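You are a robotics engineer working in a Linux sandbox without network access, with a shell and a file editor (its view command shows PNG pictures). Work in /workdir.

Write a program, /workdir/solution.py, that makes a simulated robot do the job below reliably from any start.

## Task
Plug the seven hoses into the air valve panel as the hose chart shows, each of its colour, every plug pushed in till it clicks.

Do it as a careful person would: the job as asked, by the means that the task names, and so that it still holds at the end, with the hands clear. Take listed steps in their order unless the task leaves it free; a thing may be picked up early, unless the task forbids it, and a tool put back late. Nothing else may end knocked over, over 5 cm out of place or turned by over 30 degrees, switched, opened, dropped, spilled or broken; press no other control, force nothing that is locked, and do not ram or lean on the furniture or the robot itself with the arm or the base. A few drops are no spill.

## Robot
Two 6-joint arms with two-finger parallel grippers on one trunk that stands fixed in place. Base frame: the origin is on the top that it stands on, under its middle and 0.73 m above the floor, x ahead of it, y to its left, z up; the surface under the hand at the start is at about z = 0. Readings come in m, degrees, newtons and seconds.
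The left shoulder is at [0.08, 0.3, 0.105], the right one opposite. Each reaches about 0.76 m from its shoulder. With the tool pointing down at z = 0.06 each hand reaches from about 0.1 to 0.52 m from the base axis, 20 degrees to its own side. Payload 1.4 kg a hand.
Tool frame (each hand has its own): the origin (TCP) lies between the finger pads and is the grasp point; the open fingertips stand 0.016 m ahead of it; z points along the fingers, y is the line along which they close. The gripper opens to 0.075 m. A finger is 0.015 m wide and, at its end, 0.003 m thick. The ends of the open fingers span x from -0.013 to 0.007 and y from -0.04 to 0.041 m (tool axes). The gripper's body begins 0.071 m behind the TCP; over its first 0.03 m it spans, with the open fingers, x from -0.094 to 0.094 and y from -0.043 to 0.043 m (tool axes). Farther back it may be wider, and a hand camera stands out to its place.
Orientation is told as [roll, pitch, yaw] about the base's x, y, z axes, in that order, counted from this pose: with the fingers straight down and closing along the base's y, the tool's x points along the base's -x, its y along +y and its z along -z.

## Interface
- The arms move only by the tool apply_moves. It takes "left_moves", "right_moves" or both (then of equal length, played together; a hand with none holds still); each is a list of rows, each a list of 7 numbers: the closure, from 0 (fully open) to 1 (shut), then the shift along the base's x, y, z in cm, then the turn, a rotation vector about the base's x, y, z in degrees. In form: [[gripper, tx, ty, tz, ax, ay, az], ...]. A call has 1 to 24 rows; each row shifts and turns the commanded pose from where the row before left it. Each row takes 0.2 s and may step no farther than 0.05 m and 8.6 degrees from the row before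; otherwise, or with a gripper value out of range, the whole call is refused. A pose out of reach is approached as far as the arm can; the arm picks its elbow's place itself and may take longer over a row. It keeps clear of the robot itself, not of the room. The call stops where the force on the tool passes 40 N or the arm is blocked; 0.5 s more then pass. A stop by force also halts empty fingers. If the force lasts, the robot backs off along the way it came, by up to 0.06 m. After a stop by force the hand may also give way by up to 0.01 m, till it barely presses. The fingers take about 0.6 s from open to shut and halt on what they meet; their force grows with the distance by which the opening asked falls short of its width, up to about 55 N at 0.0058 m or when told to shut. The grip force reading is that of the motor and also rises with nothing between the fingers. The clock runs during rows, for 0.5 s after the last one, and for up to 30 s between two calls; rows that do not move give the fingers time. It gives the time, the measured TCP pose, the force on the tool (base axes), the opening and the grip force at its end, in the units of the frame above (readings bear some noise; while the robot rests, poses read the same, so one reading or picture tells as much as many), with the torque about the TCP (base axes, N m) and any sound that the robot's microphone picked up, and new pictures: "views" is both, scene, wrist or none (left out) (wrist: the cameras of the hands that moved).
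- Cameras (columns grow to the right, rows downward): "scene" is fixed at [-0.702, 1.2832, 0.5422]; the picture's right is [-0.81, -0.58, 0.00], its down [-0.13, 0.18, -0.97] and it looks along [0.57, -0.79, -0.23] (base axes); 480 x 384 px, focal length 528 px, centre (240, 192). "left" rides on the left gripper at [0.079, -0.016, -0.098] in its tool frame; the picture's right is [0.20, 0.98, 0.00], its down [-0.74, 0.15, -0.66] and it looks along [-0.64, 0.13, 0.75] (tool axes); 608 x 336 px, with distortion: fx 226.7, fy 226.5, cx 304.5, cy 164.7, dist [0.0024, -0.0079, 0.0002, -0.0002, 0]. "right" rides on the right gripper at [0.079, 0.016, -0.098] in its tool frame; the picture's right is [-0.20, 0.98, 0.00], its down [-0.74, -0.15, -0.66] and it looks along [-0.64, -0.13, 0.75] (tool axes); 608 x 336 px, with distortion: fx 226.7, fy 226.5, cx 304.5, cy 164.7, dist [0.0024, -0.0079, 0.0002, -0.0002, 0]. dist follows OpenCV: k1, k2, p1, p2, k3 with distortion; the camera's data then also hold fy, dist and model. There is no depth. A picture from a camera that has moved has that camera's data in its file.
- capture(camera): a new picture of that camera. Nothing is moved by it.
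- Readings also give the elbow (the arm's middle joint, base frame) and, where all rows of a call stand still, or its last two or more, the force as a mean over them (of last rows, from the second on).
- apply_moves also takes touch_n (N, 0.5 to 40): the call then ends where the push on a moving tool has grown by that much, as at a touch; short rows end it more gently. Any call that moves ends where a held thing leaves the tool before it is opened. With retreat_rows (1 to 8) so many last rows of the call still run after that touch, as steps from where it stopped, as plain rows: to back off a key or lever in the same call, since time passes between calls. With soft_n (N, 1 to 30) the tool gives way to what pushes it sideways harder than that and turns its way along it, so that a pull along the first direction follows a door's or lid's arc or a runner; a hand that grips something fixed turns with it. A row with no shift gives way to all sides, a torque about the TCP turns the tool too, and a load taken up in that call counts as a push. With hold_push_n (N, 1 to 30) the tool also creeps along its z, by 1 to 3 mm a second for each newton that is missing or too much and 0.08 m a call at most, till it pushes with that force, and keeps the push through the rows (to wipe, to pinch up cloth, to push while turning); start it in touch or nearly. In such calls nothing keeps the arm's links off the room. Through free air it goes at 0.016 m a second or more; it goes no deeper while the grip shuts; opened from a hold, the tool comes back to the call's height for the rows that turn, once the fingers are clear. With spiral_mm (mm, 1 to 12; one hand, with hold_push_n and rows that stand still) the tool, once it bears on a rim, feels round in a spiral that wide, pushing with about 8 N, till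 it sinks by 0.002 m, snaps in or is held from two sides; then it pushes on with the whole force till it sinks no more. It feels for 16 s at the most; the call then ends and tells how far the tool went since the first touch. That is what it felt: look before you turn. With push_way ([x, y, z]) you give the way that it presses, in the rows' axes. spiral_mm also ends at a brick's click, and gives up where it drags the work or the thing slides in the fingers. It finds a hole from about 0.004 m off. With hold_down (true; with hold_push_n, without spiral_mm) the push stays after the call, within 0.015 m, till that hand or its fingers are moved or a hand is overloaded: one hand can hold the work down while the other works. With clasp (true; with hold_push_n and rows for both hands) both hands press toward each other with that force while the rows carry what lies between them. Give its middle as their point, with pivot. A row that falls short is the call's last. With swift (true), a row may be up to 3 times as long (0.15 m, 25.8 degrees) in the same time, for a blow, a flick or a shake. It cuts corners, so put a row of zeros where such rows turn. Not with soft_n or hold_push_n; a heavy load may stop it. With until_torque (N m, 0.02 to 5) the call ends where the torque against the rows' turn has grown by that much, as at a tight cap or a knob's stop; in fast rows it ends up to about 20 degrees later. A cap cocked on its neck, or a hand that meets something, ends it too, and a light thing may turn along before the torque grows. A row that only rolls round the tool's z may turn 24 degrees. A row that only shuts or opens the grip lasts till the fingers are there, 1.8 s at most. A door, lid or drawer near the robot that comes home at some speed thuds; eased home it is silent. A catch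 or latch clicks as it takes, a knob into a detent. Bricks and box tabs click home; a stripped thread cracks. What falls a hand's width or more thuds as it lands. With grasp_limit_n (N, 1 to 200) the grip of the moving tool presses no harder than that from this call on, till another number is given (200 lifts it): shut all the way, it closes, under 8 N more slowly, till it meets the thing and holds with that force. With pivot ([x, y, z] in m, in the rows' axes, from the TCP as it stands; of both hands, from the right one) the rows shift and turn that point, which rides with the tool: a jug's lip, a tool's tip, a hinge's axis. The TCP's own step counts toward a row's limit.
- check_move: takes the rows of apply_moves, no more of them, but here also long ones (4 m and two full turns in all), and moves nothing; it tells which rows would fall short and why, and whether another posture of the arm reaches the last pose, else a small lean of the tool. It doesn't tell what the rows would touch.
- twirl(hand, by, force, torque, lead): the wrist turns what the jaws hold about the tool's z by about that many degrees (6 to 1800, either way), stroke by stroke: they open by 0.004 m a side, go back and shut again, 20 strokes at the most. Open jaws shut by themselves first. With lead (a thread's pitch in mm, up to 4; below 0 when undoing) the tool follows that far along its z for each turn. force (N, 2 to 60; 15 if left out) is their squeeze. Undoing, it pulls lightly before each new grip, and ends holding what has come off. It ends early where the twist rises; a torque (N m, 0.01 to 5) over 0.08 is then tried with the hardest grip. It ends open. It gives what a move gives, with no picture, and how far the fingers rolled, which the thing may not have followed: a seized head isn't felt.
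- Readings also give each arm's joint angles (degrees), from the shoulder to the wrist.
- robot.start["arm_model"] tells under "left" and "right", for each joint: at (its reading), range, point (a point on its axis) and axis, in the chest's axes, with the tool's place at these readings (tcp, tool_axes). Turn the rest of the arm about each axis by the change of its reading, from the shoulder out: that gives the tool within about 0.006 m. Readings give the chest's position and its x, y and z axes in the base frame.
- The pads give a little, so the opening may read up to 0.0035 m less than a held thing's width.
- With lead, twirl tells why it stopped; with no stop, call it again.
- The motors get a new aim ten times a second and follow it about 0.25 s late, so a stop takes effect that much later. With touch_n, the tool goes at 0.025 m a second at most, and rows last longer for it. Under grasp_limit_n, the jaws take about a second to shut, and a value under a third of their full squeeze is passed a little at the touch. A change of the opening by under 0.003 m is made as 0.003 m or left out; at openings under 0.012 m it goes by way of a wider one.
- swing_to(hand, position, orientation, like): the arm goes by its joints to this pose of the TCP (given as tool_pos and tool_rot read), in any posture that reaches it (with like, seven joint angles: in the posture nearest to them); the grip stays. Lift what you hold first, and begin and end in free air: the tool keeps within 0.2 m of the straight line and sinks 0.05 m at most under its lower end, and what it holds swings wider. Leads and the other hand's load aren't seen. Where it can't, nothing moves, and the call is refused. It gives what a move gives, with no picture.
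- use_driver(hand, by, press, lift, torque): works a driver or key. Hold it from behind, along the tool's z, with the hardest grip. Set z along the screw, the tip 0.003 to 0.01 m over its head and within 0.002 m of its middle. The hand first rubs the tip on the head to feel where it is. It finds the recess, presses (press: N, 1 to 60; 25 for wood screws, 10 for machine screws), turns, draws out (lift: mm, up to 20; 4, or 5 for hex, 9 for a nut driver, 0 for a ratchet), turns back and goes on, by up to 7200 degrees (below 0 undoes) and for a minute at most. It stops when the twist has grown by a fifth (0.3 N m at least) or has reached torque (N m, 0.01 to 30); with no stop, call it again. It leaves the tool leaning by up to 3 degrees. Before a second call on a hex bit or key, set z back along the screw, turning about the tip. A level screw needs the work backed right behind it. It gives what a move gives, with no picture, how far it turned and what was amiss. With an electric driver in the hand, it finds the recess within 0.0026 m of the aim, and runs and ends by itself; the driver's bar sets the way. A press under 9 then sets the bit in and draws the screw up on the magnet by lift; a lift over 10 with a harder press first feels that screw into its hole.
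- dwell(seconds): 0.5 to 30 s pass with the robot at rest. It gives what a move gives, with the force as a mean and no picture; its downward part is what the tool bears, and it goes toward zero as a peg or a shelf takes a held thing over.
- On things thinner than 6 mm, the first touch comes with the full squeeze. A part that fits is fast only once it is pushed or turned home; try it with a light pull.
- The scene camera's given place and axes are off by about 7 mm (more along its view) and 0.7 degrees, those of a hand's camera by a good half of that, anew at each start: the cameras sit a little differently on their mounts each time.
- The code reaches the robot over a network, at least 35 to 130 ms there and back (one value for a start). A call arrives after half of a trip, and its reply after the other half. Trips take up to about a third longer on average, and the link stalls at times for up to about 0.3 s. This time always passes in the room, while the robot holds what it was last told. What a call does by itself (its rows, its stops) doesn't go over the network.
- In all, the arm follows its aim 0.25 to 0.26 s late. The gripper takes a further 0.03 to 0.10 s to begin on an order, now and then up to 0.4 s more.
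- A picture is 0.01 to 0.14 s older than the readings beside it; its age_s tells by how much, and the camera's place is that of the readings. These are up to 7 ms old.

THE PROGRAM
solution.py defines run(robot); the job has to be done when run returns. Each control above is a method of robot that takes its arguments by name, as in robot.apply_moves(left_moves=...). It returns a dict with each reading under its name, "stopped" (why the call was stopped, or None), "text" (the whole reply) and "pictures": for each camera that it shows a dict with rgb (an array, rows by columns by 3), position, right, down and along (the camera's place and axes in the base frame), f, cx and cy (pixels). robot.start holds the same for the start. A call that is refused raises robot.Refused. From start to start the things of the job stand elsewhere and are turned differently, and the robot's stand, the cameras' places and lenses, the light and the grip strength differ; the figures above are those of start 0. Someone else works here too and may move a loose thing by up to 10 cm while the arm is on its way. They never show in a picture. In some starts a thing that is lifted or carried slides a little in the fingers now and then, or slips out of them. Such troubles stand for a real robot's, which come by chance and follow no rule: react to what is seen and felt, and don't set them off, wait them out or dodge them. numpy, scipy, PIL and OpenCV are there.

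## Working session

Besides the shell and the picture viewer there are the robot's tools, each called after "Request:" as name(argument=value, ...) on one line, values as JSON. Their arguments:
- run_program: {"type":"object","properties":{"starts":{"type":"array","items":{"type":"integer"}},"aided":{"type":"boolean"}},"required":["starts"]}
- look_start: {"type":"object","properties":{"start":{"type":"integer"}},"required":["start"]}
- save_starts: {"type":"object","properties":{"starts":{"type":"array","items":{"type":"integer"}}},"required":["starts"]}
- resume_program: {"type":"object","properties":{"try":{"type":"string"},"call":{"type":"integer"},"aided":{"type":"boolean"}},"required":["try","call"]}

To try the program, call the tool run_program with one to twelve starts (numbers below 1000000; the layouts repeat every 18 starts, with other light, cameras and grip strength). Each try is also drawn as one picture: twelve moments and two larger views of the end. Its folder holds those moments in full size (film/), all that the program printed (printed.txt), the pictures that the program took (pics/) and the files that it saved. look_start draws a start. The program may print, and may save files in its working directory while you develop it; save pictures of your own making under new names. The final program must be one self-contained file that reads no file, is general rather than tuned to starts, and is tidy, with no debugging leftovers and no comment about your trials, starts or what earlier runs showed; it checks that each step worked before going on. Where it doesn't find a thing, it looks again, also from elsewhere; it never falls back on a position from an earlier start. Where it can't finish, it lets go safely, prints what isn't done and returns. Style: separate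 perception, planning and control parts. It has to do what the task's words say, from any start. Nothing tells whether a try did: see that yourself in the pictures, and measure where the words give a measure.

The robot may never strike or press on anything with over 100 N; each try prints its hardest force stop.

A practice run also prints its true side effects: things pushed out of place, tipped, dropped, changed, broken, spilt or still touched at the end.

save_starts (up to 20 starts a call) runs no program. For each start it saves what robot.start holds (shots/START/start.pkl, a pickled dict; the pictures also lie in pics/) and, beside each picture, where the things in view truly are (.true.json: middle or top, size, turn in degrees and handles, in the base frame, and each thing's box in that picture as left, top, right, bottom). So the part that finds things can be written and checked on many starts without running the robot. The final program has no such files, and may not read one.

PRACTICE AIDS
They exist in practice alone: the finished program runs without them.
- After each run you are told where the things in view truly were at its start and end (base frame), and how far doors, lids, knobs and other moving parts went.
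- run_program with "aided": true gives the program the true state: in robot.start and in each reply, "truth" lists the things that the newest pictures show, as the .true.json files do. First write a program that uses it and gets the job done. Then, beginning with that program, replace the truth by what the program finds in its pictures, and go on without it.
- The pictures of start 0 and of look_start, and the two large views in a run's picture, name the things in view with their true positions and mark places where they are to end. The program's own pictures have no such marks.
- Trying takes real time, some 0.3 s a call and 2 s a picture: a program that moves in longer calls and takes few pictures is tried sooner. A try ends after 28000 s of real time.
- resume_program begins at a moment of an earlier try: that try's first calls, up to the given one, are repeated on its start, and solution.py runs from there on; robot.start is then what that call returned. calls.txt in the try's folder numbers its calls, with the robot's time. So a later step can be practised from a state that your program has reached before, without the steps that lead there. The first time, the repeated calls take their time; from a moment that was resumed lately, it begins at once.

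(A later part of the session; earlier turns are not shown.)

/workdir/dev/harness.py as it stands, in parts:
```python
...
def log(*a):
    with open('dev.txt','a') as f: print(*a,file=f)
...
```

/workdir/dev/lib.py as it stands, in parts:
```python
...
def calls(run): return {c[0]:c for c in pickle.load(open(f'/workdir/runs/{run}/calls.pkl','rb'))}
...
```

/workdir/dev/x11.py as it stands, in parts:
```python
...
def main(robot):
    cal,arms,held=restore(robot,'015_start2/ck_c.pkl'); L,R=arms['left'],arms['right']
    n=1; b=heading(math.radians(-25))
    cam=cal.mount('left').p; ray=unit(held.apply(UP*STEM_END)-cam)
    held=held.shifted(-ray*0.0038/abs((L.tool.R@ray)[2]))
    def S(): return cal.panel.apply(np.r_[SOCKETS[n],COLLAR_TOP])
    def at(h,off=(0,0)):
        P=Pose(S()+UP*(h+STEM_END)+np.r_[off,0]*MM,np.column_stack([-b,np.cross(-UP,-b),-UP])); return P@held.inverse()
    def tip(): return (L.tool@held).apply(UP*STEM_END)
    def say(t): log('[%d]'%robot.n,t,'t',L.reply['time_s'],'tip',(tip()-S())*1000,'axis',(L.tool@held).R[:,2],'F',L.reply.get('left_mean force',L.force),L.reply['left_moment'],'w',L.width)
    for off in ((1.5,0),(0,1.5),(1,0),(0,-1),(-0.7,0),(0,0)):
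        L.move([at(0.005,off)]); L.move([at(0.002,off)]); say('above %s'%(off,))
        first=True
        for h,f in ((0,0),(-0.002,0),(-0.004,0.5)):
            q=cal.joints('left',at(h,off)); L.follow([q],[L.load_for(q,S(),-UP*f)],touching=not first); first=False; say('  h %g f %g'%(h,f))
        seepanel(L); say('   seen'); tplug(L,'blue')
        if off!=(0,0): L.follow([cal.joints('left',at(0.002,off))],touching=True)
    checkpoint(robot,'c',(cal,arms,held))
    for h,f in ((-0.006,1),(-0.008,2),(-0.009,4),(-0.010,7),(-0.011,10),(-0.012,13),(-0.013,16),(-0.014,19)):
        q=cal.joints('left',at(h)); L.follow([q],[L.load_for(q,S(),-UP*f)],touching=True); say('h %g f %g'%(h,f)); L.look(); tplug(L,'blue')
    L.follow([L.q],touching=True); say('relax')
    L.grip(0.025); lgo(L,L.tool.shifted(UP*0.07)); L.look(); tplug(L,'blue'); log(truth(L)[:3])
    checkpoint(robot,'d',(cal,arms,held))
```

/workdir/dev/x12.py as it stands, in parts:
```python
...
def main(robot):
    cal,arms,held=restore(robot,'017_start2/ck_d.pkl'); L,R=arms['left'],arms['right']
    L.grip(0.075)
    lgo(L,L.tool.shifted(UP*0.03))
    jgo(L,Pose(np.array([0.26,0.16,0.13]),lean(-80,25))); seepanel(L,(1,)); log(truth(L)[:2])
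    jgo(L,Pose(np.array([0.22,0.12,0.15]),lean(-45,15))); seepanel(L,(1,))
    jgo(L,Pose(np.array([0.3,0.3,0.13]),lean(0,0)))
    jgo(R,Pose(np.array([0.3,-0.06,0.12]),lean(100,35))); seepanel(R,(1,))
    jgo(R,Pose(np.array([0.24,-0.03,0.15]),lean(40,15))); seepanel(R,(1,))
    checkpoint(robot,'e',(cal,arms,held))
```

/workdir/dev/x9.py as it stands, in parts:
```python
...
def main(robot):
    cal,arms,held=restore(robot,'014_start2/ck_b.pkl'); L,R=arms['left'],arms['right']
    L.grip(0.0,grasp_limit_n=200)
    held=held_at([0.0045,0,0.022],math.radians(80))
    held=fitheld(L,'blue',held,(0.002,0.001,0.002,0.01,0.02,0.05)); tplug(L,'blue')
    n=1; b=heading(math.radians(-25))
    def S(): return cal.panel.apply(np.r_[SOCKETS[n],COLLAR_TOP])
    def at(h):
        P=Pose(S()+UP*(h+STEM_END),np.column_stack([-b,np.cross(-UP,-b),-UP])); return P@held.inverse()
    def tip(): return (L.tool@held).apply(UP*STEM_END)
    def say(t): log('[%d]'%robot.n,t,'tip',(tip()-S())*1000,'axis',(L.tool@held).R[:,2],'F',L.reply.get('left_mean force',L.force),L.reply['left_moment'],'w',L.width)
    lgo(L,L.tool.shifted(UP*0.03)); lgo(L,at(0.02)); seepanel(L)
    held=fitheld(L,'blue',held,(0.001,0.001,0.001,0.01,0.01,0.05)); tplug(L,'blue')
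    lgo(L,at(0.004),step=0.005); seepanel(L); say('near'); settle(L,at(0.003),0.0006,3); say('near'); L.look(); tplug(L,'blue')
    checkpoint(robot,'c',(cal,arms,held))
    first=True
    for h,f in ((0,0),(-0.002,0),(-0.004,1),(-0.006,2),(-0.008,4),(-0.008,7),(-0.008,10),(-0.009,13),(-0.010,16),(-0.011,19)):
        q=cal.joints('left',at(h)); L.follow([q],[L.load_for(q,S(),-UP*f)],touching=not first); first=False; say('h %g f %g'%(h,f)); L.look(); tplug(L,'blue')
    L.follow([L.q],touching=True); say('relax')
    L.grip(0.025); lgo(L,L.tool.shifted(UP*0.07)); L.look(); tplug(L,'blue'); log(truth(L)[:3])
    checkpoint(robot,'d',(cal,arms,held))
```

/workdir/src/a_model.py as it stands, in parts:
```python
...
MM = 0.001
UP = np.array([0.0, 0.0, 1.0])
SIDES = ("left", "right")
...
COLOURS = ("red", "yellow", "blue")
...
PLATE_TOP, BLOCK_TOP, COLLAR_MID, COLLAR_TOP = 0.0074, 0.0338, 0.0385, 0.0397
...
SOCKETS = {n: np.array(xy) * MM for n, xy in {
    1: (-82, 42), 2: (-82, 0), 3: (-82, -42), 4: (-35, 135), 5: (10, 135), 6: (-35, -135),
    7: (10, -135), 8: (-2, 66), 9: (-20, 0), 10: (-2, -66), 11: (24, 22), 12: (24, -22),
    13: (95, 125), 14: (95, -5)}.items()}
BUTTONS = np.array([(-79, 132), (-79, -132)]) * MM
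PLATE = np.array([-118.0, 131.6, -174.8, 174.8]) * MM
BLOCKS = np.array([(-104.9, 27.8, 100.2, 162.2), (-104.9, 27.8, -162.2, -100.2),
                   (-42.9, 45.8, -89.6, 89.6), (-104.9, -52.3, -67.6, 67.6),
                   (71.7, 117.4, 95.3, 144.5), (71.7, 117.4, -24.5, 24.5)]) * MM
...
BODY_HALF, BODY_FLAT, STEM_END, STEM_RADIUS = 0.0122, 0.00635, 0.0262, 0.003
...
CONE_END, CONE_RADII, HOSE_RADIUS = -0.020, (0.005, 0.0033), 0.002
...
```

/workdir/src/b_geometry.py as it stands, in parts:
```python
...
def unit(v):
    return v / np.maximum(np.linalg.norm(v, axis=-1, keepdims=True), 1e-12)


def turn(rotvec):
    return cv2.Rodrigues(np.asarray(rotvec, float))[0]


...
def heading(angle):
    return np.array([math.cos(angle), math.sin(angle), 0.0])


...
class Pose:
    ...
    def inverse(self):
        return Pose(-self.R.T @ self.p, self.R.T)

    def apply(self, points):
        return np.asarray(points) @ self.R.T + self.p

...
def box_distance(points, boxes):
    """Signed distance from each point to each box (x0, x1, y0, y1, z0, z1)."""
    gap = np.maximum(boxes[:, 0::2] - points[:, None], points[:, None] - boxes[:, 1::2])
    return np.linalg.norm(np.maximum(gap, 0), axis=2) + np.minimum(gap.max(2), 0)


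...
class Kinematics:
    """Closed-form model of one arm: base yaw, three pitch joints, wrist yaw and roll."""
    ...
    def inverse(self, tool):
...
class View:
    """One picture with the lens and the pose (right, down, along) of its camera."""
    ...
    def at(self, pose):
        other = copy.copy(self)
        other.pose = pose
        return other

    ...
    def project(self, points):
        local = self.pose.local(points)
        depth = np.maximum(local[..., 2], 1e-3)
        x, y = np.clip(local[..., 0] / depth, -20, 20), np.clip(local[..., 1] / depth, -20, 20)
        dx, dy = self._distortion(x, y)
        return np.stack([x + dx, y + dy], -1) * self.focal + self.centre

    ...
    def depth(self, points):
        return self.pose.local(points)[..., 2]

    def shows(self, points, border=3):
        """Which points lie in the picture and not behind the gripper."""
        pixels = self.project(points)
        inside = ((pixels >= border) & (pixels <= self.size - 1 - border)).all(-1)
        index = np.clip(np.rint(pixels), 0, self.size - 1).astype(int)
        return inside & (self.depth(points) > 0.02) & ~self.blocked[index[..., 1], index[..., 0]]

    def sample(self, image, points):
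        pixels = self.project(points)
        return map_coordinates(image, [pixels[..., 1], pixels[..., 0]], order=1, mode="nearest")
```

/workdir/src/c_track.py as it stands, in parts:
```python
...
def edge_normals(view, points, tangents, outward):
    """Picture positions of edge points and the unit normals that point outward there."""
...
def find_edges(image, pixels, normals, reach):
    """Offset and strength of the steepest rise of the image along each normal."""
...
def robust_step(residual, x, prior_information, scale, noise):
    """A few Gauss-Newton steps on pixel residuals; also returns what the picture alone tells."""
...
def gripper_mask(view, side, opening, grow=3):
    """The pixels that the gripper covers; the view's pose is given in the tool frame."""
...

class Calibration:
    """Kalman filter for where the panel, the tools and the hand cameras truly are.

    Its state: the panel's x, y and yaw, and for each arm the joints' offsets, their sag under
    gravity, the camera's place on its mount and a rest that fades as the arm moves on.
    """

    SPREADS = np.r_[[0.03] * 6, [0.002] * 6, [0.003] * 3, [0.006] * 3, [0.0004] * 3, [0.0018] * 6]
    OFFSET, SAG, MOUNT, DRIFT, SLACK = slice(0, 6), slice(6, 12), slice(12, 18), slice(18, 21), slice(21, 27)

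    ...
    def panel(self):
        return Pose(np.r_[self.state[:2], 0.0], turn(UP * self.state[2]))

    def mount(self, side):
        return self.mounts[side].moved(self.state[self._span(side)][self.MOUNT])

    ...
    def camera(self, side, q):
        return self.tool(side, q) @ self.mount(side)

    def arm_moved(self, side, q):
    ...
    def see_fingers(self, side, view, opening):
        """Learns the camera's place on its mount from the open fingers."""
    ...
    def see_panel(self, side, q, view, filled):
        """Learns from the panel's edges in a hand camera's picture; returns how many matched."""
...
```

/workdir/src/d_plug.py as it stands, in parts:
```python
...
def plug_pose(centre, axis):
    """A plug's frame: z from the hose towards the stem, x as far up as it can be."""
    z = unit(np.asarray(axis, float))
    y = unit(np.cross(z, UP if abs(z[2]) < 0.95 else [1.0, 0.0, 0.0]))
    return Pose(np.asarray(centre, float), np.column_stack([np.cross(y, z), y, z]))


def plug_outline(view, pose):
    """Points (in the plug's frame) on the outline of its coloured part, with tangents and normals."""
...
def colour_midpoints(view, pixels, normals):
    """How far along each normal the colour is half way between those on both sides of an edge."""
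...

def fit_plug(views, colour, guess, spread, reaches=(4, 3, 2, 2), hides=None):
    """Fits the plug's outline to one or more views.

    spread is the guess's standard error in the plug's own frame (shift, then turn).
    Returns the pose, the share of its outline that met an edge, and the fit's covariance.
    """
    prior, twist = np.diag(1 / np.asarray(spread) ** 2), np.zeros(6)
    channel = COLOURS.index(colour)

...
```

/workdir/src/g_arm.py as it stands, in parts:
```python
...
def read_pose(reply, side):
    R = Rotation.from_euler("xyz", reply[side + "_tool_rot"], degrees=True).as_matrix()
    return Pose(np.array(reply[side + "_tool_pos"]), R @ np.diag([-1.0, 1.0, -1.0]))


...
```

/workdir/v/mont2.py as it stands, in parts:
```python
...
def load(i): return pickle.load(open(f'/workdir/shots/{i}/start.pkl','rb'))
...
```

```bash
cd /workdir; python3 - <<'E'
s=open('src/c_track.py').read()
s=s.replace('''class Calibration:
''','''def level_map(view, image, corner, shape, cell, z):
    """The image laid on a level plane (rows along x), and which of its cells the view shows."""
    grid = np.stack(np.meshgrid(corner[0] + cell * np.arange(shape[0]), corner[1] + cell * np.arange(shape[1]),
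                                [z], indexing="ij"), -1)[:, :, 0]
    return view.sample(image, grid), view.shows(grid)


def search_panel(view):
    """The panel's likeliest x, y and yaw in one view, by its light blocks on the dark plate."""
    cell, corner, half = 0.004, np.array([-0.1, -0.75]), 56
    light, shown = level_map(view, np.log(view.grey + 10), corner, (230, 375), cell, BLOCK_TOP)
    shown = shown.astype(np.float32)
    mean = cv2.GaussianBlur(light * shown, (0, 0), 8) / (cv2.GaussianBlur(shown, (0, 0), 8) + 1e-3)
    light = np.clip(light - mean, -0.2, 0.2) * shown
    offsets = np.stack(np.meshgrid(*[cell * np.arange(-half, half + 1)] * 2, [0.0], indexing="ij"), -1).reshape(-1, 3)
    holes = cKDTree(np.vstack([*SOCKETS.values(), BUTTONS]))
    best = (0.0, None)
    for yaw in np.radians(np.arange(-32, 33, 4)):
        local = offsets @ turn(UP * yaw)
        inside = box_distance(local, np.c_[np.vstack([PLATE, BLOCKS]), [[-1, 1]] * (len(BLOCKS) + 1)]) < 0
        bright = inside[:, 1:].any(1) & (holes.query(local[:, :2])[0] > 0.008)
        pattern = (bright - bright[inside[:, 0]].mean()) * inside[:, 0]
        scores = cv2.matchTemplate(light, pattern.reshape(2 * half + 1, -1).astype(np.float32), cv2.TM_CCORR)
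        if scores.max() > best[0]:
            place = corner + cell * (np.array(np.unravel_index(scores.argmax(), scores.shape)) + half)
            best = (float(scores.max()), np.r_[place, yaw])
    return best


class Calibration:
''')
open('src/c_track.py','w').write(s)
E
cat >> dev/lib.py <<'E'
def survey(s):
    st,o=pickle.load(open(glob.glob(f'/workdir/runs/0[12][019]_start{s}/survey.pkl')[0],'rb'))
    kin={h:Kinematics(h,st['arm_model'][h],st['chest position']) for h in SIDES}
    mounts={h:read_pose(st,h).inverse()@View(st['pictures'][h]).pose for h in SIDES}
    cal=Calibration(kin,mounts)
    for h in SIDES: assert cal.see_fingers(h,View(st['pictures'][h]),0.075)
    V=[];T={}
    for h,q,w,pic,tr in o:
        v=View(pic); v.blocked=gripper_mask(v.at(cal.mount(h)),h,w); V.append((h,q,v))
        for t in tr: T[(t['name'],tuple(np.round(t['centre'],2)))]=t
    return st,cal,V,list(T.values())
E
cat > dev/t2.py <<'E'
exec(open('dev/lib.py').read())
out={}
for s in range(18):
    st,cal,V,T=survey(s); t=time.time()
    F=[search_panel(v.at(cal.camera(h,q))) for h,q,v in V]
    order=np.argsort([-f[0] for f in F]); t1=time.time()-t
    cal.state[:3]=F[order[0]][1]; N=[]
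    for k in order:
        h,q,v=V[k]; cal.arm_moved(h,q); N.append(cal.see_panel(h,q,v,()))
    ch=[t for t in T if 'chart' in t['name']]
    print(s,[int(F[k][0]) for k in order[:9]],[int(np.linalg.norm(F[k][1][:2]-cal.state[:2])*1000) for k in order[:9]],N,cal.state[:2].round(3),round(math.degrees(cal.state[2]),1),'%.1f %.1f'%(t1,time.time()-t-t1))
    if ch: print('    chart',cal.panel.local(ch[0]['centre']).round(3),round(ch[0]['yaw']+90-math.degrees(cal.state[2]),1),ch[0]['centre'])
    out[s]=cal
pickle.dump({s:(c.state,c.covariance,c.last_q) for s,c in out.items()},open('dev/cals.pkl','wb'))
E
python3 dev/t2.py
```

```text
0 [239, 210, 207, 195, 167, 165, 135, 120, 120] [13, 27, 4, 13, 16, 4, 16, 43, 20] [324, 303, 252, 274, 177, 205, 89, 179, 0, 0, 72, 0, 0, 0, 0, 0, 0, 0] [ 0.36 -0.09] -1.3 4.5 0.4
    chart [ 0.27 -0.04  0.13] 6.3 [0.636, -0.136, 0.133]
1 [244, 229, 227, 165, 162, 154, 123, 117, 101] [9, 25, 16, 18, 18, 35, 223, 183, 4] [297, 0, 297, 282, 168, 225, 193, 210, 127, 0, 0, 0, 0, 0, 0, 0, 0, 0] [0.38 0.02] 0.4 3.7 0.4
2 [249, 243, 207, 195, 170, 141, 133, 132, 82] [11, 7, 3, 11, 14, 15, 11, 23, 12] [322, 275, 272, 304, 239, 193, 140, 216, 0, 0, 0, 0, 0, 0, 0, 0, 0, 0] [0.37 0.02] -0.2 3.9 0.3
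3 [231, 229, 185, 150, 146, 125, 110, 104, 82] [8, 24, 37, 21, 42, 15, 34, 213, 16] [264, 295, 258, 244, 189, 180, 202, 153, 0, 0, 0, 0, 0, 0, 0, 0, 0, 0] [0.37 0.01] -1.7 3.7 0.3
4 [224, 220, 192, 183, 128, 118, 115, 99, 74] [10, 28, 26, 14, 16, 43, 26, 33, 26] [266, 311, 324, 266, 171, 244, 152, 198, 79, 0, 0, 0, 0, 0, 0, 0, 0, 0] [0.37 0.01] -1.8 3.6 0.4
5 [221, 204, 189, 176, 168, 159, 141, 125, 108] [26, 26, 24, 28, 26, 27, 26, 154, 31] [313, 261, 215, 247, 180, 256, 227, 158, 131, 208, 0, 0, 0, 0, 0, 0, 0, 0] [0.36 0.13] 1.9 3.7 0.4
    chart [ 0.29 -0.07  0.13] 2.1 [0.648, 0.074, 0.133]
6 [246, 229, 223, 168, 154, 114, 107, 99, 83] [14, 18, 26, 26, 19, 234, 30, 220, 531] [288, 266, 281, 284, 0, 147, 155, 0, 0, 0, 0, 0, 0, 0, 0, 0, 0, 0] [0.37 0.03] 1.6 3.8 0.4
7 [259, 254, 197, 195, 136, 130, 129, 116, 96] [13, 8, 22, 19, 22, 30, 0, 24, 17] [273, 293, 313, 273, 189, 180, 190, 170, 100, 0, 0, 0, 0, 0, 0, 0, 0, 0] [0.37 0.03] 0.7 3.8 0.3
8 [238, 212, 195, 170, 129, 110, 104, 104, 104] [19, 6, 2, 10, 6, 14, 30, 178, 178] [284, 273, 286, 283, 188, 179, 0, 153, 163, 0, 60, 0, 0, 0, 0, 0, 0, 0] [0.36 0.02] 0.7 3.7 0.4
9 [257, 244, 201, 191, 151, 147, 143, 130, 89] [7, 2, 7, 15, 4, 4, 12, 26, 6] [282, 344, 283, 318, 187, 215, 155, 222, 73, 0, 0, 0, 0, 0, 0, 0, 0, 0] [ 0.37 -0.03] -0.4 3.8 0.4
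10 [227, 200, 189, 187, 172, 160, 123, 115, 106] [16, 21, 23, 17, 29, 28, 38, 28, 156] [270, 226, 284, 262, 285, 244, 241, 149, 218, 115, 137, 0, 0, 0, 0, 0, 0, 0] [ 0.36 -0.29] -2.1 3.8 0.4
11 [235, 213, 176, 156, 152, 138, 103, 97, 91] [13, 18, 4, 31, 4, 28, 156, 22, 24] [302, 265, 221, 292, 219, 203, 204, 0, 105, 0, 0, 0, 0, 0, 0, 0, 0, 0] [ 0.38 -0.08] -0.5 3.7 0.3
    chart [ 0.3  -0.01  0.13] 1.5 [0.673, -0.089, 0.133]
12 [234, 213, 203, 165, 152, 150, 112, 107, 96] [13, 23, 31, 24, 31, 45, 365, 240, 550] [288, 318, 268, 216, 187, 261, 112, 116, 0, 0, 0, 0, 0, 0, 0, 0, 0, 0] [0.36 0.01] -2.6 3.8 0.4
13 [207, 202, 193, 166, 157, 149, 134, 134, 108] [18, 18, 24, 20, 19, 14, 23, 30, 43] [277, 232, 302, 239, 230, 194, 231, 273, 209, 134, 0, 0, 0, 0, 0, 0, 0, 0] [0.35 0.22] 0.4 3.9 0.4
14 [229, 213, 185, 168, 157, 119, 110, 94, 90] [5, 16, 7, 14, 6, 5, 224, 243, 30] [291, 287, 309, 272, 213, 181, 154, 180, 0, 0, 0, 0, 0, 0, 0, 0, 0, 0] [0.36 0.03] 0.4 3.7 0.4
15 [217, 215, 209, 156, 153, 129, 110, 102, 99] [13, 18, 12, 27, 19, 25, 10, 46, 196] [240, 310, 237, 261, 210, 201, 124, 257, 123, 0, 0, 0, 0, 0, 0, 0, 0, 0] [0.37 0.07] -0.7 3.7 0.4
16 [203, 198, 188, 157, 149, 147, 136, 119, 94] [15, 15, 13, 39, 20, 11, 12, 15, 18] [310, 252, 224, 288, 252, 161, 174, 153, 108, 0, 0, 69, 0, 56, 0, 0, 0, 0] [0.3  0.28] 1.6 3.9 0.4
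17 [247, 222, 188, 180, 155, 153, 122, 110, 108] [11, 26, 8, 2, 29, 13, 6, 3, 18] [324, 284, 230, 274, 235, 218, 139, 157, 198, 71, 0, 0, 0, 0, 0, 0, 0, 0] [0.36 0.07] 0.6 3.7 0.3
```

```bash
cd /workdir; cat > dev/t3.py <<'E'
exec(open('dev/lib.py').read())
ims=[]
for run,ns in (('014_start2',None),('015_start2',None),('017_start2',None)):
    C=calls(run); caps=[n for n,c in C.items() if c[1]=='capture']
    sel=caps[-3:] if run.startswith('014') else caps[:3] if run.startswith('015') else [caps[0],caps[1],caps[5],caps[7],caps[11],caps[13]]
    for n in sel:
        im=C[n][3]['pictures']['left']['rgb'][...,:3][40:180,230:370][::-1,::-1,::-1]
        im=cv2.resize(np.ascontiguousarray(im),None,fx=2.7,fy=2.7,interpolation=cv2.INTER_CUBIC); cv2.putText(im,f'{run[:3]}/{n}',(3,14),0,0.5,(0,255,0),1); ims.append(im)
cv2.imwrite('v/o.png',np.vstack([np.hstack(ims[k:k+4]) for k in range(0,12,4)]))
E
python3 dev/t3.py
```

```text
(no output)
```

View /workdir/v/o.png

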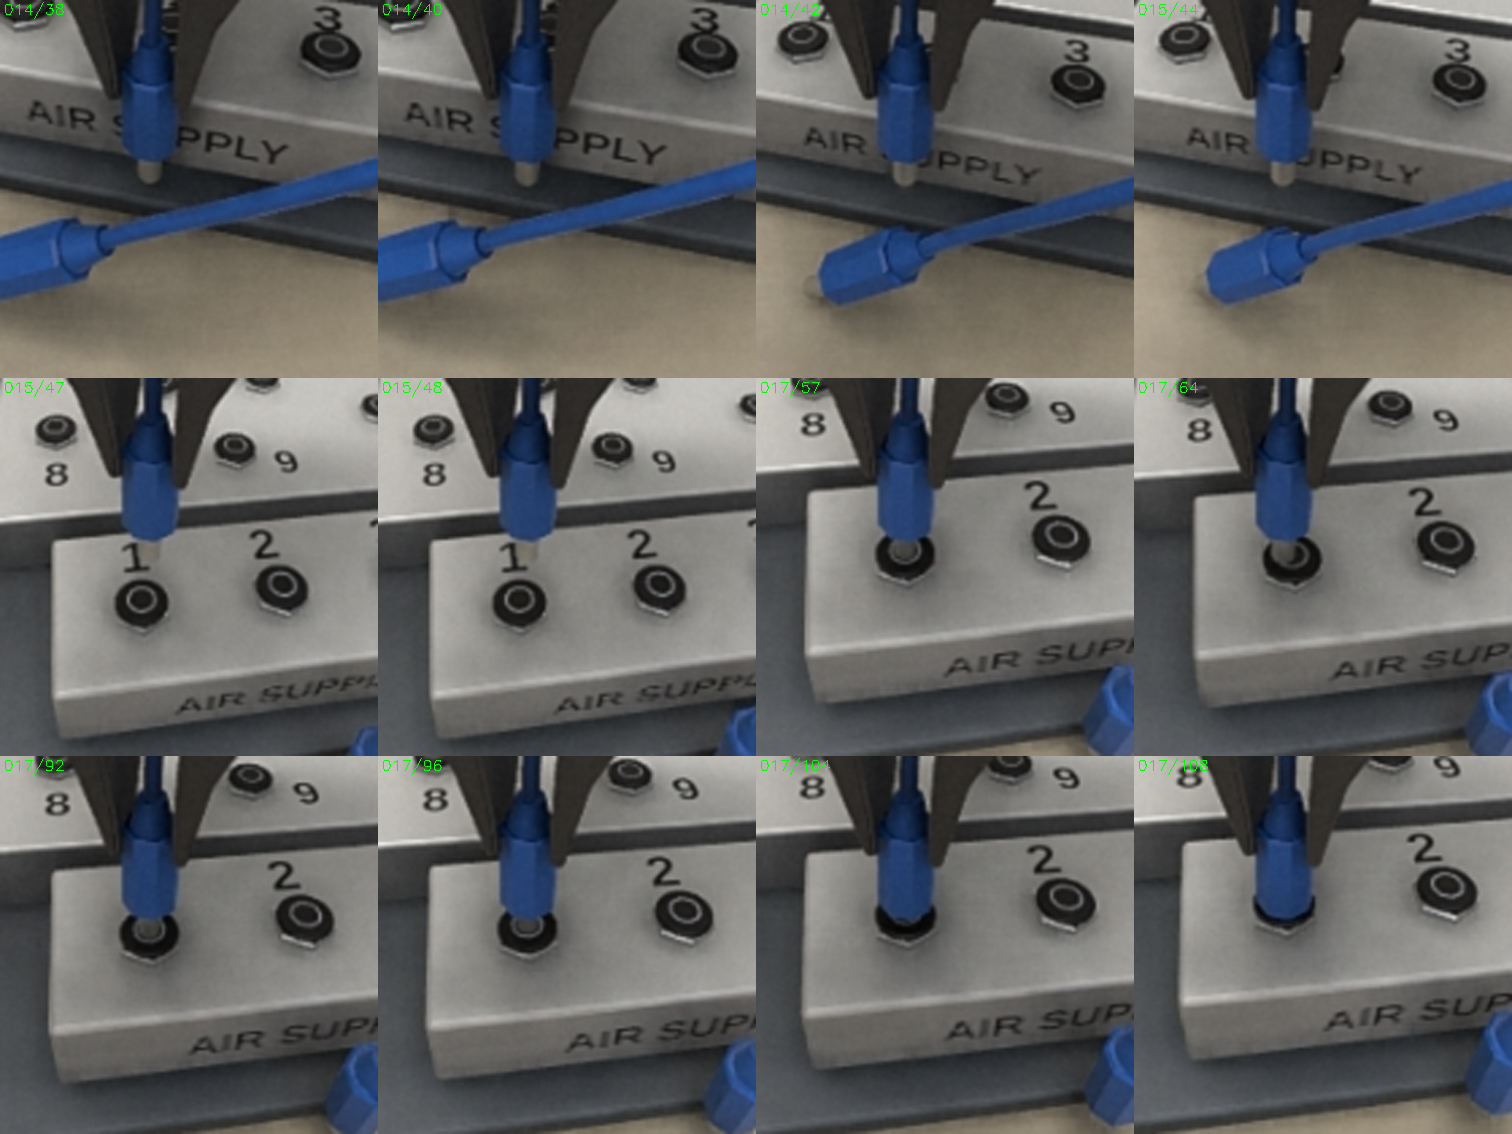

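```bash
cd /workdir; python3 - <<'E'
s=open('src/d_plug.py').read()
a=s.index('def fit_plug(')
s=s[:a]+'''def fit_plug(views, colour, guess, spread, reaches=(4, 3, 2, 2)):
    """Fits the plug's outline to one or more views.

    spread is the guess's standard error in the plug's own frame (shift, then turn). A seventh
    unknown lets the outline swell, as it does in a blurred picture.
    Returns the pose and the share of its outline that met an edge.
    """
    prior, x = np.diag(1 / np.r_[spread, 0.5] ** 2), np.zeros(7)
    channel = COLOURS.index(colour)

    def pose_at(t):
        return guess @ Pose(t[:3], turn(t[3:6]))

    for reach in reaches:
        pose, marks, count = pose_at(x), [], 0
        for view in views:
            points, tangents, outward = plug_outline(view, pose)
            world = pose.apply(points)
            keep = view.shows(world)
            if not keep.any():
                continue
            pixels, normals = edge_normals(view, world[keep], tangents[keep] @ pose.R.T, -outward[keep] @ pose.R.T)
            offsets, rise = find_edges(view.colours[channel], pixels, normals, reach)
            offsets += colour_midpoints(view, pixels + offsets[:, None] * normals, normals)
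            found = rise > 0.1
            marks.append((view, points[keep][found], (pixels + offsets[:, None] * normals)[found], normals[found]))
            count += keep.sum()
        if sum(len(mark[1]) for mark in marks) < 8:
            return guess, 0.0

        def residual(t):
            moved = pose_at(t)
            return np.concatenate([((view.project(moved.apply(points)) - targets) * normals).sum(1)
                                   for view, points, targets, normals in marks]) + t[6]

        x, _, errors = robust_step(residual, x, prior, 0.5 * reach + 0.2, 0.5)
    return pose_at(x), float((np.abs(errors) < 0.7).sum() / max(count, 20))


@dataclass(eq=False)
class Plug:
    colour: str
    pose: Pose
    score: float = 1.0

    @property
    def axis(self):
        return self.pose.R[:, 2]

    @property
    def rear(self):
        return self.pose.apply(UP * CONE_END)

    @property
    def lies_flat(self):
        return self.pose.p[2] < 0.011 and abs(self.axis[2]) < 0.25


def fullness(view, colour, points, radius):
    """The mean colour in a square of this half-size around each point."""
    table = cv2.integral(view.colours[COLOURS.index(colour)])
    pixels, half = view.project(points) + 0.5, radius * view.focal[0] / np.maximum(view.depth(points), 0.02)
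    return sum(sx * sy * map_coordinates(table, [pixels[:, 1] + sy * half, pixels[:, 0] + sx * half],
                                         order=1, mode="nearest")
               for sx in (-1, 1) for sy in (-1, 1)) / (2 * half) ** 2


# Places along and beside a plug's axis, with the weight of the colour there.
PLUG_PATTERN = np.array([(z, s, 1.0) for z in (-10, -5, 0, 5, 10) for s in (-4.5, 0, 4.5)]
                        + [(z, 0, 1.5) for z in (-15, -19, -23, -27)]
                        + [(z, s, -1.0) for z in (-10, -5, 0, 5, 10) for s in (-9.5, 9.5)]
                        + [(z, s, -1.0) for z in (-20, -25) for s in (-7.5, 7.5)]
                        + [(z, s, -1.2) for z in (15.5, 19) for s in (-4, 0, 4)]) * [MM, MM, 1]


def plug_scores(views, colour, centres, axes):
    """How well a plug at each centre (rows) and along each axis (columns) suits the views; at most 1."""
    along, beside, weight = PLUG_PATTERN.T
    signed = np.array([np.maximum(weight, 0), np.maximum(-weight, 0)]).T
    coloured, seen = 0.0, 0.0
    for view in views:
        ray = unit(centres - view.pose.p)[:, None]
        aside = np.cross(axes, ray)
        slant = np.abs((axes * ray).sum(2)) / np.maximum(np.linalg.norm(aside, axis=2), 0.3)
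        reach = along + (along > BODY_HALF) * BODY_FLAT * slant[..., None]
        points = (centres[:, None, None] + reach[..., None] * axes[:, None]
                  + beside[:, None] * unit(aside)[:, :, None])
        shown = view.shows(points)
        coloured = coloured + (view.sample(view.colours[COLOURS.index(colour)], points) * shown) @ signed
        seen = seen + shown @ signed
    share = coloured / np.maximum(seen, 0.75 * min(len(views), 2) * signed.sum(0))
    return share[..., 0] - coloured[..., 1] / np.maximum(seen[..., 1], 1)


def pick_plugs(views, colour, centres, axes, spread):
    """The plugs among these centres and axes, best first."""
    plugs = []
    scores = np.vstack([plug_scores(views, colour, centres[k:k + 200], axes) for k in range(0, len(centres), 200)])
    while scores.max() > 0.6:
        row, column = np.unravel_index(scores.argmax(), scores.shape)
        pose, share = fit_plug(views, colour, plug_pose(centres[row], axes[column]), spread)
        if share > 0.45:
            plugs.append(Plug(colour, pose, (share + scores.max()) / 2))
        gap = centres - centres[row]
        gap -= np.clip(gap @ axes[column], -0.015, 0.015)[:, None] * axes[column]
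        scores[np.linalg.norm(gap, axis=1) < (0.009 if share > 0.45 else 0.004)] = 0
    return plugs


def coloured_on_level(view, colour, z, cell, farthest):
    """The cells of a level plane that the view shows in this colour, not too far or flat to trust."""
    offsets = np.arange(-farthest, farthest, cell)
    points = np.stack(np.meshgrid(view.pose.p[0] + offsets, view.pose.p[1] + offsets, [z]), -1).reshape(-1, 3)
    points = points[np.linalg.norm(points - view.pose.p, axis=1) < min(farthest, 2.4 * view.pose.p[2])]
    points = points[view.shows(points)]
    return points[view.sample(view.colours[COLOURS.index(colour)], points) > 0.5]


def find_lying_plugs(view, colour, allowed):
    """Plugs that lie on the table, from one view; allowed(points) tells where they can be."""
    centres = coloured_on_level(view, colour, BODY_FLAT, 0.002, 0.42)
    centres = centres[allowed(centres)]
    centres = centres[fullness(view, colour, centres, 0.004) > 0.8]
    if not len(centres):
        return []
    axes = np.array([heading(a) for a in np.radians(np.arange(0, 360, 12))])
    return pick_plugs([view], colour, centres, axes, (0.0005, 0.003, 0.003, 0.15, 0.02, 0.4))
'''
open('src/d_plug.py','w').write(s)
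E
cat >> dev/lib.py <<'E'
def calibrated(s):
    st,cal,V,T=survey(s); cal.state,cal.covariance,cal.last_q=pickle.load(open('/workdir/dev/cals.pkl','rb'))[s]
    W=[]
    for h,q,v in V:
        cal.arm_moved(h,q); cal.see_panel(h,q,v,()); W.append(v.at(cal.camera(h,q)))
    return st,cal,W,T
E
cat > dev/t4.py <<'E'
exec(open('dev/lib.py').read())
out={}
for s in map(int,sys.argv[1:]):
    st,cal,W,T=calibrated(s); t=time.time()
    TP=[(t['name'].split()[0],np.array(t['centre'])) for t in T if 'plug' in t['name']]
    def allowed(p):
        l=cal.panel.local(p); return (box_distance(l,np.r_[PLATE,-1,1][None])[:,0]>0)&(p[:,0]>0)&~((l[:,0]>0.17)&(l[:,1]<0.19)&(l[:,1]>-0.26))
    hits={k:[] for k in range(len(TP))}; false=[]
    for i,v in enumerate(W):
        for c in COLOURS:
            for p in find_lying_plugs(v,c,allowed):
                d=[np.linalg.norm(p.pose.p-x) if cc==c else 9 for cc,x in TP]; k=int(np.argmin(d))
                if d[k]<0.022: hits[k].append((np.linalg.norm(p.pose.p-v.pose.p),p,p.pose.p-TP[k][1]))
                else: false.append((i,c,p.pose.p.round(3).tolist(),round(p.score,2)))
    print(s,len(TP),'n',[len(h) for h in hits.values()],'minscore %.2f'%min(max([x[1].score for x in h],default=0) for h in hits.values()),'err',[int(np.linalg.norm(min(h,key=lambda x:x[0])[2])*1000) if h else None for h in hits.values()],'flip',sum(any(x[1].axis@h[0][1].axis<0.9 for x in h) for h in hits.values()),'false',false,'%.1fs'%(time.time()-t))
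E
python3 dev/t4.py 0 1 2 3 4 5 6 7 8 > /tmp/a & python3 dev/t4.py 9 10 11 12 13 14 15 16 17 > /tmp/b; wait; cat /tmp/a /tmp/b | cut -c1-420
```

```text
0 14 n [2, 4, 1, 7, 7, 3, 3, 6, 5, 2, 4, 6, 2, 2] minscore 0.90 err [8, 12, 12, 7, 7, 14, 15, 7, 4, 10, 2, 2, 6, 2] flip 0 false [(1, 'red', [0.424, 0.239, 0.006], np.float64(0.59)), (9, 'red', [0.626, -0.356, 0.006], np.float64(0.61)), (9, 'red', [0.619, -0.363, 0.006], np.float64(0.74)), (9, 'red', [0.594, -0.36, 0.006], np.float64(0.65))] 3.0s
1 14 n [1, 3, 6, 4, 4, 4, 4, 5, 5, 3, 3, 4, 4, 1] minscore 0.96 err [10, 9, 11, 9, 10, 7, 5, 11, 11, 11, 14, 13, 14, 12] flip 2 false [(16, 'red', [0.037, -0.673, 0.006], np.float64(0.79)), (16, 'red', [0.008, -0.715, 0.007], np.float64(0.73))] 2.1s
2 10 n [2, 2, 2, 4, 3, 5, 3, 4, 5, 4] minscore 0.99 err [7, 7, 6, 5, 7, 5, 6, 7, 5, 5] flip 0 false [(0, 'red', [0.426, 0.273, 0.006], np.float64(0.99)), (0, 'red', [0.47, 0.264, 0.006], np.float64(1.0)), (1, 'red', [0.429, 0.271, 0.006], np.float64(0.98)), (1, 'red', [0.474, 0.265, 0.006], np.float64(0.99)), (1, 'red', [0.544, 0.21, 0.006], np.float64(0.64)), (1, 'red', [0.544, 0.198, 0.006], np.float64(0.7)), (4, '
3 14 n [2, 2, 6, 3, 5, 5, 5, 4, 4, 3, 6, 6, 7, 3] minscore 0.97 err [11, 11, 12, 11, 8, 12, 13, 9, 8, 8, 4, 5, 7, 9] flip 0 false [(16, 'red', [0.011, -0.664, 0.006], np.float64(0.75))] 2.1s
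4 11 n [3, 4, 3, 3, 6, 3, 3, 4, 4, 5, 2] minscore 0.97 err [12, 11, 7, 8, 11, 16, 16, 14, 16, 16, 5] flip 0 false [(0, 'red', [0.462, 0.259, 0.006], np.float64(1.0)), (0, 'red', [0.58, 0.244, 0.006], np.float64(0.99)), (0, 'red', [0.625, 0.239, 0.006], np.float64(0.98)), (1, 'red', [0.463, 0.259, 0.006], np.float64(1.0)), (1, 'red', [0.58, 0.245, 0.006], np.float64(0.99)), (4, 'red', [0.462, 0.259, 0.006], np.float64
5 12 n [2, 5, 6, 6, 8, 8, 0, 4, 1, 0, 0, 2] minscore 0.00 err [15, 3, 3, 8, 10, 13, None, 12, 9, None, None, 16] flip 1 false [(0, 'red', [0.494, 0.389, 0.006], np.float64(0.96)), (0, 'red', [0.393, 0.383, 0.006], np.float64(0.97)), (0, 'red', [0.538, 0.381, 0.006], np.float64(0.95)), (0, 'yellow', [0.309, 0.484, 0.006], np.float64(0.78)), (1, 'red', [0.493, 0.389, 0.006], np.float64(0.97)), (1, 'red', [0.434, 0.402,
6 11 n [2, 3, 2, 3, 3, 5, 3, 6, 4, 2, 3] minscore 0.96 err [10, 11, 8, 8, 3, 8, 14, 13, 8, 6, 16] flip 0 false [(0, 'red', [0.447, 0.295, 0.006], np.float64(0.98)), (0, 'red', [0.554, 0.291, 0.006], np.float64(0.94)), (0, 'red', [0.595, 0.28, 0.006], np.float64(0.94)), (1, 'red', [0.454, 0.293, 0.006], np.float64(0.96)), (1, 'red', [0.564, 0.29, 0.006], np.float64(0.88)), (4, 'red', [0.443, 0.296, 0.006], np.float64(
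7 10 n [2, 3, 2, 3, 4, 6, 4, 5, 4, 4] minscore 0.95 err [8, 9, 9, 8, 9, 6, 8, 9, 4, 2] flip 0 false [(0, 'red', [0.415, 0.292, 0.006], np.float64(0.97)), (0, 'red', [0.561, 0.248, 0.006], np.float64(0.94)), (0, 'red', [0.459, 0.3, 0.006], np.float64(0.95)), (0, 'red', [0.603, 0.265, 0.006], np.float64(0.95)), (1, 'red', [0.414, 0.292, 0.006], np.float64(0.97)), (1, 'red', [0.459, 0.301, 0.006], np.float64(0.95)), (1,
8 13 n [2, 2, 2, 4, 5, 5, 4, 5, 6, 3, 5, 5, 2] minscore 0.97 err [12, 12, 5, 4, 2, 2, 12, 11, 4, 5, 12, 12, 12] flip 0 false [(0, 'red', [0.616, 0.235, 0.006], np.float64(0.96)), (9, 'red', [0.574, -0.23, 0.006], np.float64(0.81)), (9, 'red', [0.552, -0.231, 0.006], np.float64(0.65)), (10, 'red', [0.589, -0.237, 0.006], np.float64(0.64)), (16, 'red', [0.024, -0.679, 0.006], np.float64(0.84))] 1.9s
9 14 n [2, 3, 2, 4, 5, 5, 6, 5, 5, 6, 2, 5, 1, 0] minscore 0.00 err [5, 5, 2, 3, 4, 6, 6, 4, 5, 5, 2, 5, 5, None] flip 0 false [(16, 'red', [-0.003, -0.729, 0.007], np.float64(0.84))] 2.9s
10 12 n [4, 6, 4, 4, 6, 5, 8, 3, 5, 2, 2, 6] minscore 0.98 err [3, 4, 16, 15, 18, 20, 4, 6, 20, 21, 10, 10] flip 3 false [(7, 'yellow', [0.171, 0.774, 0.006], np.float64(0.57)), (7, 'yellow', [0.165, 0.781, 0.006], np.float64(0.57)), (9, 'red', [0.586, -0.087, 0.007], np.float64(0.71)), (9, 'yellow', [0.373, -0.521, 0.006], np.float64(0.97)), (10, 'red', [0.588, -0.082, 0.006], np.float64(0.94)), (14, 'yellow', [0.37
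11 14 n [3, 2, 7, 7, 4, 3, 6, 5, 1, 1, 4, 4, 1, 2] minscore 0.83 err [8, 8, 14, 13, 8, 10, 12, 11, 14, 14, 12, 12, 9, 10] flip 0 false [(16, 'red', [-0.002, -0.764, 0.006], np.float64(0.65))] 2.1s
12 12 n [2, 3, 3, 3, 5, 5, 0, 0, 5, 4, 5, 2] minscore 0.00 err [4, 5, 14, 19, 2, 4, None, None, 5, 8, 19, 15] flip 0 false [(0, 'red', [0.499, 0.293, 0.006], np.float64(1.0)), (0, 'red', [0.544, 0.297, 0.006], np.float64(0.99)), (1, 'red', [0.504, 0.291, 0.006], np.float64(1.0)), (1, 'red', [0.55, 0.295, 0.006], np.float64(1.0)), (8, 'red', [0.493, 0.295, 0.006], np.float64(0.97)), (8, 'red', [0.536, 0.3, 0.006], np.
13 12 n [2, 4, 7, 2, 5, 6, 3, 5, 4, 3, 3, 2] minscore 0.97 err [12, 12, 10, 10, 18, 18, 7, 8, 18, 18, 18, 16] flip 0 false [(0, 'red', [0.5, 0.505, 0.006], np.float64(0.6)), (6, 'red', [0.379, 0.494, 0.006], np.float64(1.0)), (6, 'red', [0.421, 0.501, 0.006], np.float64(0.98)), (7, 'red', [0.422, 0.498, 0.006], np.float64(1.0)), (7, 'red', [0.379, 0.492, 0.006], np.float64(0.97)), (15, 'red', [0.022, -0.468, 0.006], 
14 10 n [2, 5, 2, 3, 4, 6, 5, 5, 4, 2] minscore 0.95 err [8, 9, 3, 3, 5, 5, 13, 14, 5, 9] flip 0 false [(0, 'red', [0.413, 0.251, 0.006], np.float64(1.0)), (0, 'red', [0.508, 0.295, 0.006], np.float64(0.98)), (0, 'red', [0.551, 0.303, 0.006], np.float64(0.97)), (0, 'red', [0.456, 0.249, 0.006], np.float64(0.97)), (1, 'red', [0.461, 0.246, 0.006], np.float64(0.99)), (1, 'red', [0.416, 0.248, 0.006], np.float64(0.98)),
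15 13 n [1, 3, 2, 8, 3, 2, 5, 4, 3, 4, 3, 6, 3] minscore 0.94 err [13, 13, 6, 6, 11, 12, 6, 7, 12, 12, 6, 6, 12] flip 0 false [(0, 'red', [0.556, 0.306, 0.006], np.float64(0.95)), (1, 'red', [0.556, 0.306, 0.006], np.float64(0.99)), (8, 'red', [0.549, 0.31, 0.006], np.float64(0.98)), (14, 'yellow', [0.428, -0.192, 0.006], np.float64(0.56)), (16, 'red', [0.034, -0.613, 0.006], np.float64(0.6)), (16, 'red', [0.005, -0.
16 10 n [2, 2, 6, 6, 8, 7, 4, 6, 3, 2] minscore 0.77 err [16, 16, 1, 2, 4, 4, 19, 19, 5, 1] flip 0 false [(0, 'red', [0.392, 0.551, 0.006], np.float64(1.0)), (0, 'red', [0.456, 0.534, 0.006], np.float64(0.98)), (0, 'red', [0.347, 0.559, 0.006], np.float64(0.98)), (0, 'red', [0.5, 0.527, 0.006], np.float64(0.99)), (1, 'red', [0.558, 0.02, 0.006], np.float64(0.6)), (5, 'red', [0.348, 0.56, 0.006], np.float64(0.98)), (5
17 14 n [2, 2, 2, 7, 4, 3, 6, 5, 5, 5, 2, 7, 3, 2] minscore 0.93 err [8, 8, 3, 2, 11, 11, 5, 6, 9, 9, 3, 2, 10, 10] flip 0 false [(16, 'red', [0.064, -0.616, 0.006], np.float64(0.65)), (16, 'red', [0.006, -0.678, 0.006], np.float64(0.77)), (16, 'red', [0.033, -0.641, 0.006], np.float64(0.71))] 2.0s
```

```bash
cd /workdir; cat > dev/t5.py <<'E'
exec(open('dev/lib.py').read())
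for s in map(int,sys.argv[1:]):
    st,cal,W,T=calibrated(s)
    TP=[(t['name'].split()[0],np.array(t['centre'])) for t in T if 'plug' in t['name']]
    def allowed(p):
        l=cal.panel.local(p); return (box_distance(l,np.r_[PLATE,-1,1][None])[:,0]>0)&(p[:,0]>0)
    A={0:[],1:[]}
    for i,v in enumerate(W):
        for c in COLOURS:
            for p in find_lying_plugs(v,c,allowed):
                e=p.pose.p+0.0031*p.axis
                d=[np.linalg.norm(e-x) if cc==c else 9 for cc,x in TP]; k=int(np.argmin(d))
                if d[k]<0.026 and p.score>0.9: A[i//9].append((e[:2],TP[k][1][:2],np.linalg.norm(e-v.pose.p)))
    o=[]
    for a in (0,1):
        E=np.array([x[0] for x in A[a]]); X=np.array([x[1] for x in A[a]]); b=np.array([0.06,0.3-0.6*a])
        r=X-b; M=np.zeros((2*len(X),4)); M[0::2,0]=1; M[1::2,1]=1; M[0::2,2]=-r[:,1]; M[1::2,2]=r[:,0]; M[0::2,3]=r[:,0]; M[1::2,3]=r[:,1]
        x=np.linalg.lstsq(M,(E-X).ravel(),rcond=None)[0]; res=(E-X).ravel()-M@x
        o.append('shift %5.1f %5.1f yaw %5.2f scale %6.3f rms %.1f max %.1f'%(x[0]*1e3,x[1]*1e3,math.degrees(x[2]),x[3],res.std()*1e3,np.abs(res).max()*1e3))
    print(s,' | '.join(o),np.degrees(cal.state[3:9]).round(1),np.degrees(cal.state[30:36]).round(1),np.array(st['chest position']).round(3))
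E
python3 dev/t5.py 0 1 2 3 4 5 > /tmp/a & python3 dev/t5.py 10 11 12 13 16 17 > /tmp/b; wait; cat /tmp/a /tmp/b | cut -c1-420
```

```text
0 shift   5.4  -3.4 yaw -0.53 scale  0.001 rms 3.3 max 9.5 | shift  -6.8  -0.5 yaw -1.41 scale  0.001 rms 1.2 max 3.9 [ 2.8  2.4 -1.7 -0.8  3.1 -1.5] [-0.9  0.3 -0.3  1.5 -0.2 -3.8] [-0.  -0.   0.1]
1 shift   6.8   0.6 yaw  0.63 scale  0.001 rms 2.2 max 8.5 | shift  14.5   5.5 yaw -0.30 scale -0.012 rms 2.1 max 4.1 [-0.5  0.4 -0.7 -1.4 -0.7 -2.6] [ 1.2  0.1 -0.6 -2.6  1.8  4. ] [ 0.  -0.   0.1]
2 shift   6.4  -0.3 yaw  0.08 scale  0.001 rms 1.3 max 3.1 | shift   6.3   1.5 yaw -0.50 scale -0.015 rms 2.5 max 6.0 [ 1.   0.2 -0.4 -1.5  2.1  2.1] [ 0.2  0.7 -0.6 -0.7  0.5  1.4] [-0.   0.   0.1]
3 shift  10.1  -1.0 yaw -1.13 scale -0.003 rms 2.7 max 8.2 | shift  -4.6   5.9 yaw -2.28 scale -0.007 rms 2.1 max 6.3 [ 1.2 -0.3 -0.1 -2.8 -1.5 -4.1] [-2.   0.2  0.1  0.9 -2.1  0.9] [ 0.  -0.   0.1]
4 shift  17.5  -0.1 yaw -1.75 scale -0.000 rms 0.3 max 0.8 | shift  -2.6   3.1 yaw -2.10 scale -0.003 rms 1.6 max 4.9 [ 1.9 -0.2 -0.5 -3.9  0.4  2.5] [-1.9  0.1 -0.1  0.3 -1.1  1.2] [ 0.  -0.   0.1]
5 shift  -9.1   4.6 yaw  1.14 scale  0.004 rms 7.0 max 19.9 | shift   4.2   3.9 yaw  1.48 scale -0.000 rms 1.7 max 3.8 [-0.9  0.2  0.2  3.   2.  -1.2] [ 2.2  0.5 -0.7 -1.1 -0.4 -0.8] [-0.  -0.   0.1]
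10 shift  11.5  -3.4 yaw -1.75 scale -0.001 rms 0.6 max 1.5 | shift  -8.9   0.9 yaw -2.13 scale -0.000 rms 1.1 max 3.6 [ 1.8 -0.4 -0.2 -2.6 -0.4  2.1] [-1.3  0.  -0.   1.9  1.2  1.2] [ 0.  -0.   0.1]
11 shift  13.7   2.8 yaw -0.44 scale -0.002 rms 2.9 max 7.8 | shift   8.1   3.2 yaw -0.68 scale  0.001 rms 1.3 max 3.9 [ 1.3  0.8 -0.8 -2.9  2.1 -1.3] [-0.5  0.4 -0.7 -1.6 -0.9  2.4] [0.  0.  0.1]
12 shift   5.7   3.3 yaw -2.33 scale -0.011 rms 2.8 max 8.3 | shift -21.3   5.9 yaw -2.79 scale -0.001 rms 0.7 max 1.8 [ 2.8  0.4 -0.5 -0.6  1.3 -2.4] [-2.1 -0.1  0.7  4.2 -0.8  0.8] [-0.   0.   0.1]
13 shift -13.7  -1.6 yaw  0.48 scale  0.003 rms 4.7 max 34.9 | shift -12.2   1.8 yaw -0.19 scale  0.000 rms 1.8 max 4.7 [-0.1  0.2 -0.1  2.9 -0.2 -0.6] [ 1.4 -0.3  0.3  1.1  1.5 -0.9] [ 0.  -0.   0.1]
16 shift -10.7  -0.8 yaw  1.54 scale  0.003 rms 0.8 max 2.1 | shift   4.8  -1.8 yaw  1.54 scale  0.007 rms 1.2 max 3.4 [-1.3 -0.1  0.2  2.1 -0.4 -1.8] [ 2.3 -0.1 -0.1 -1.8  2.   3.2] [ 0.  -0.   0.1]
17 shift  -9.3  -2.4 yaw  0.69 scale -0.001 rms 1.1 max 4.2 | shift  -2.7   1.6 yaw  0.20 scale -0.005 rms 1.2 max 3.1 [-0.5 -0.4  0.4  1.5 -0.   3.2] [ 1.5  0.1 -0.2  0.6  1.8  0.3] [-0.   0.   0.1]
```

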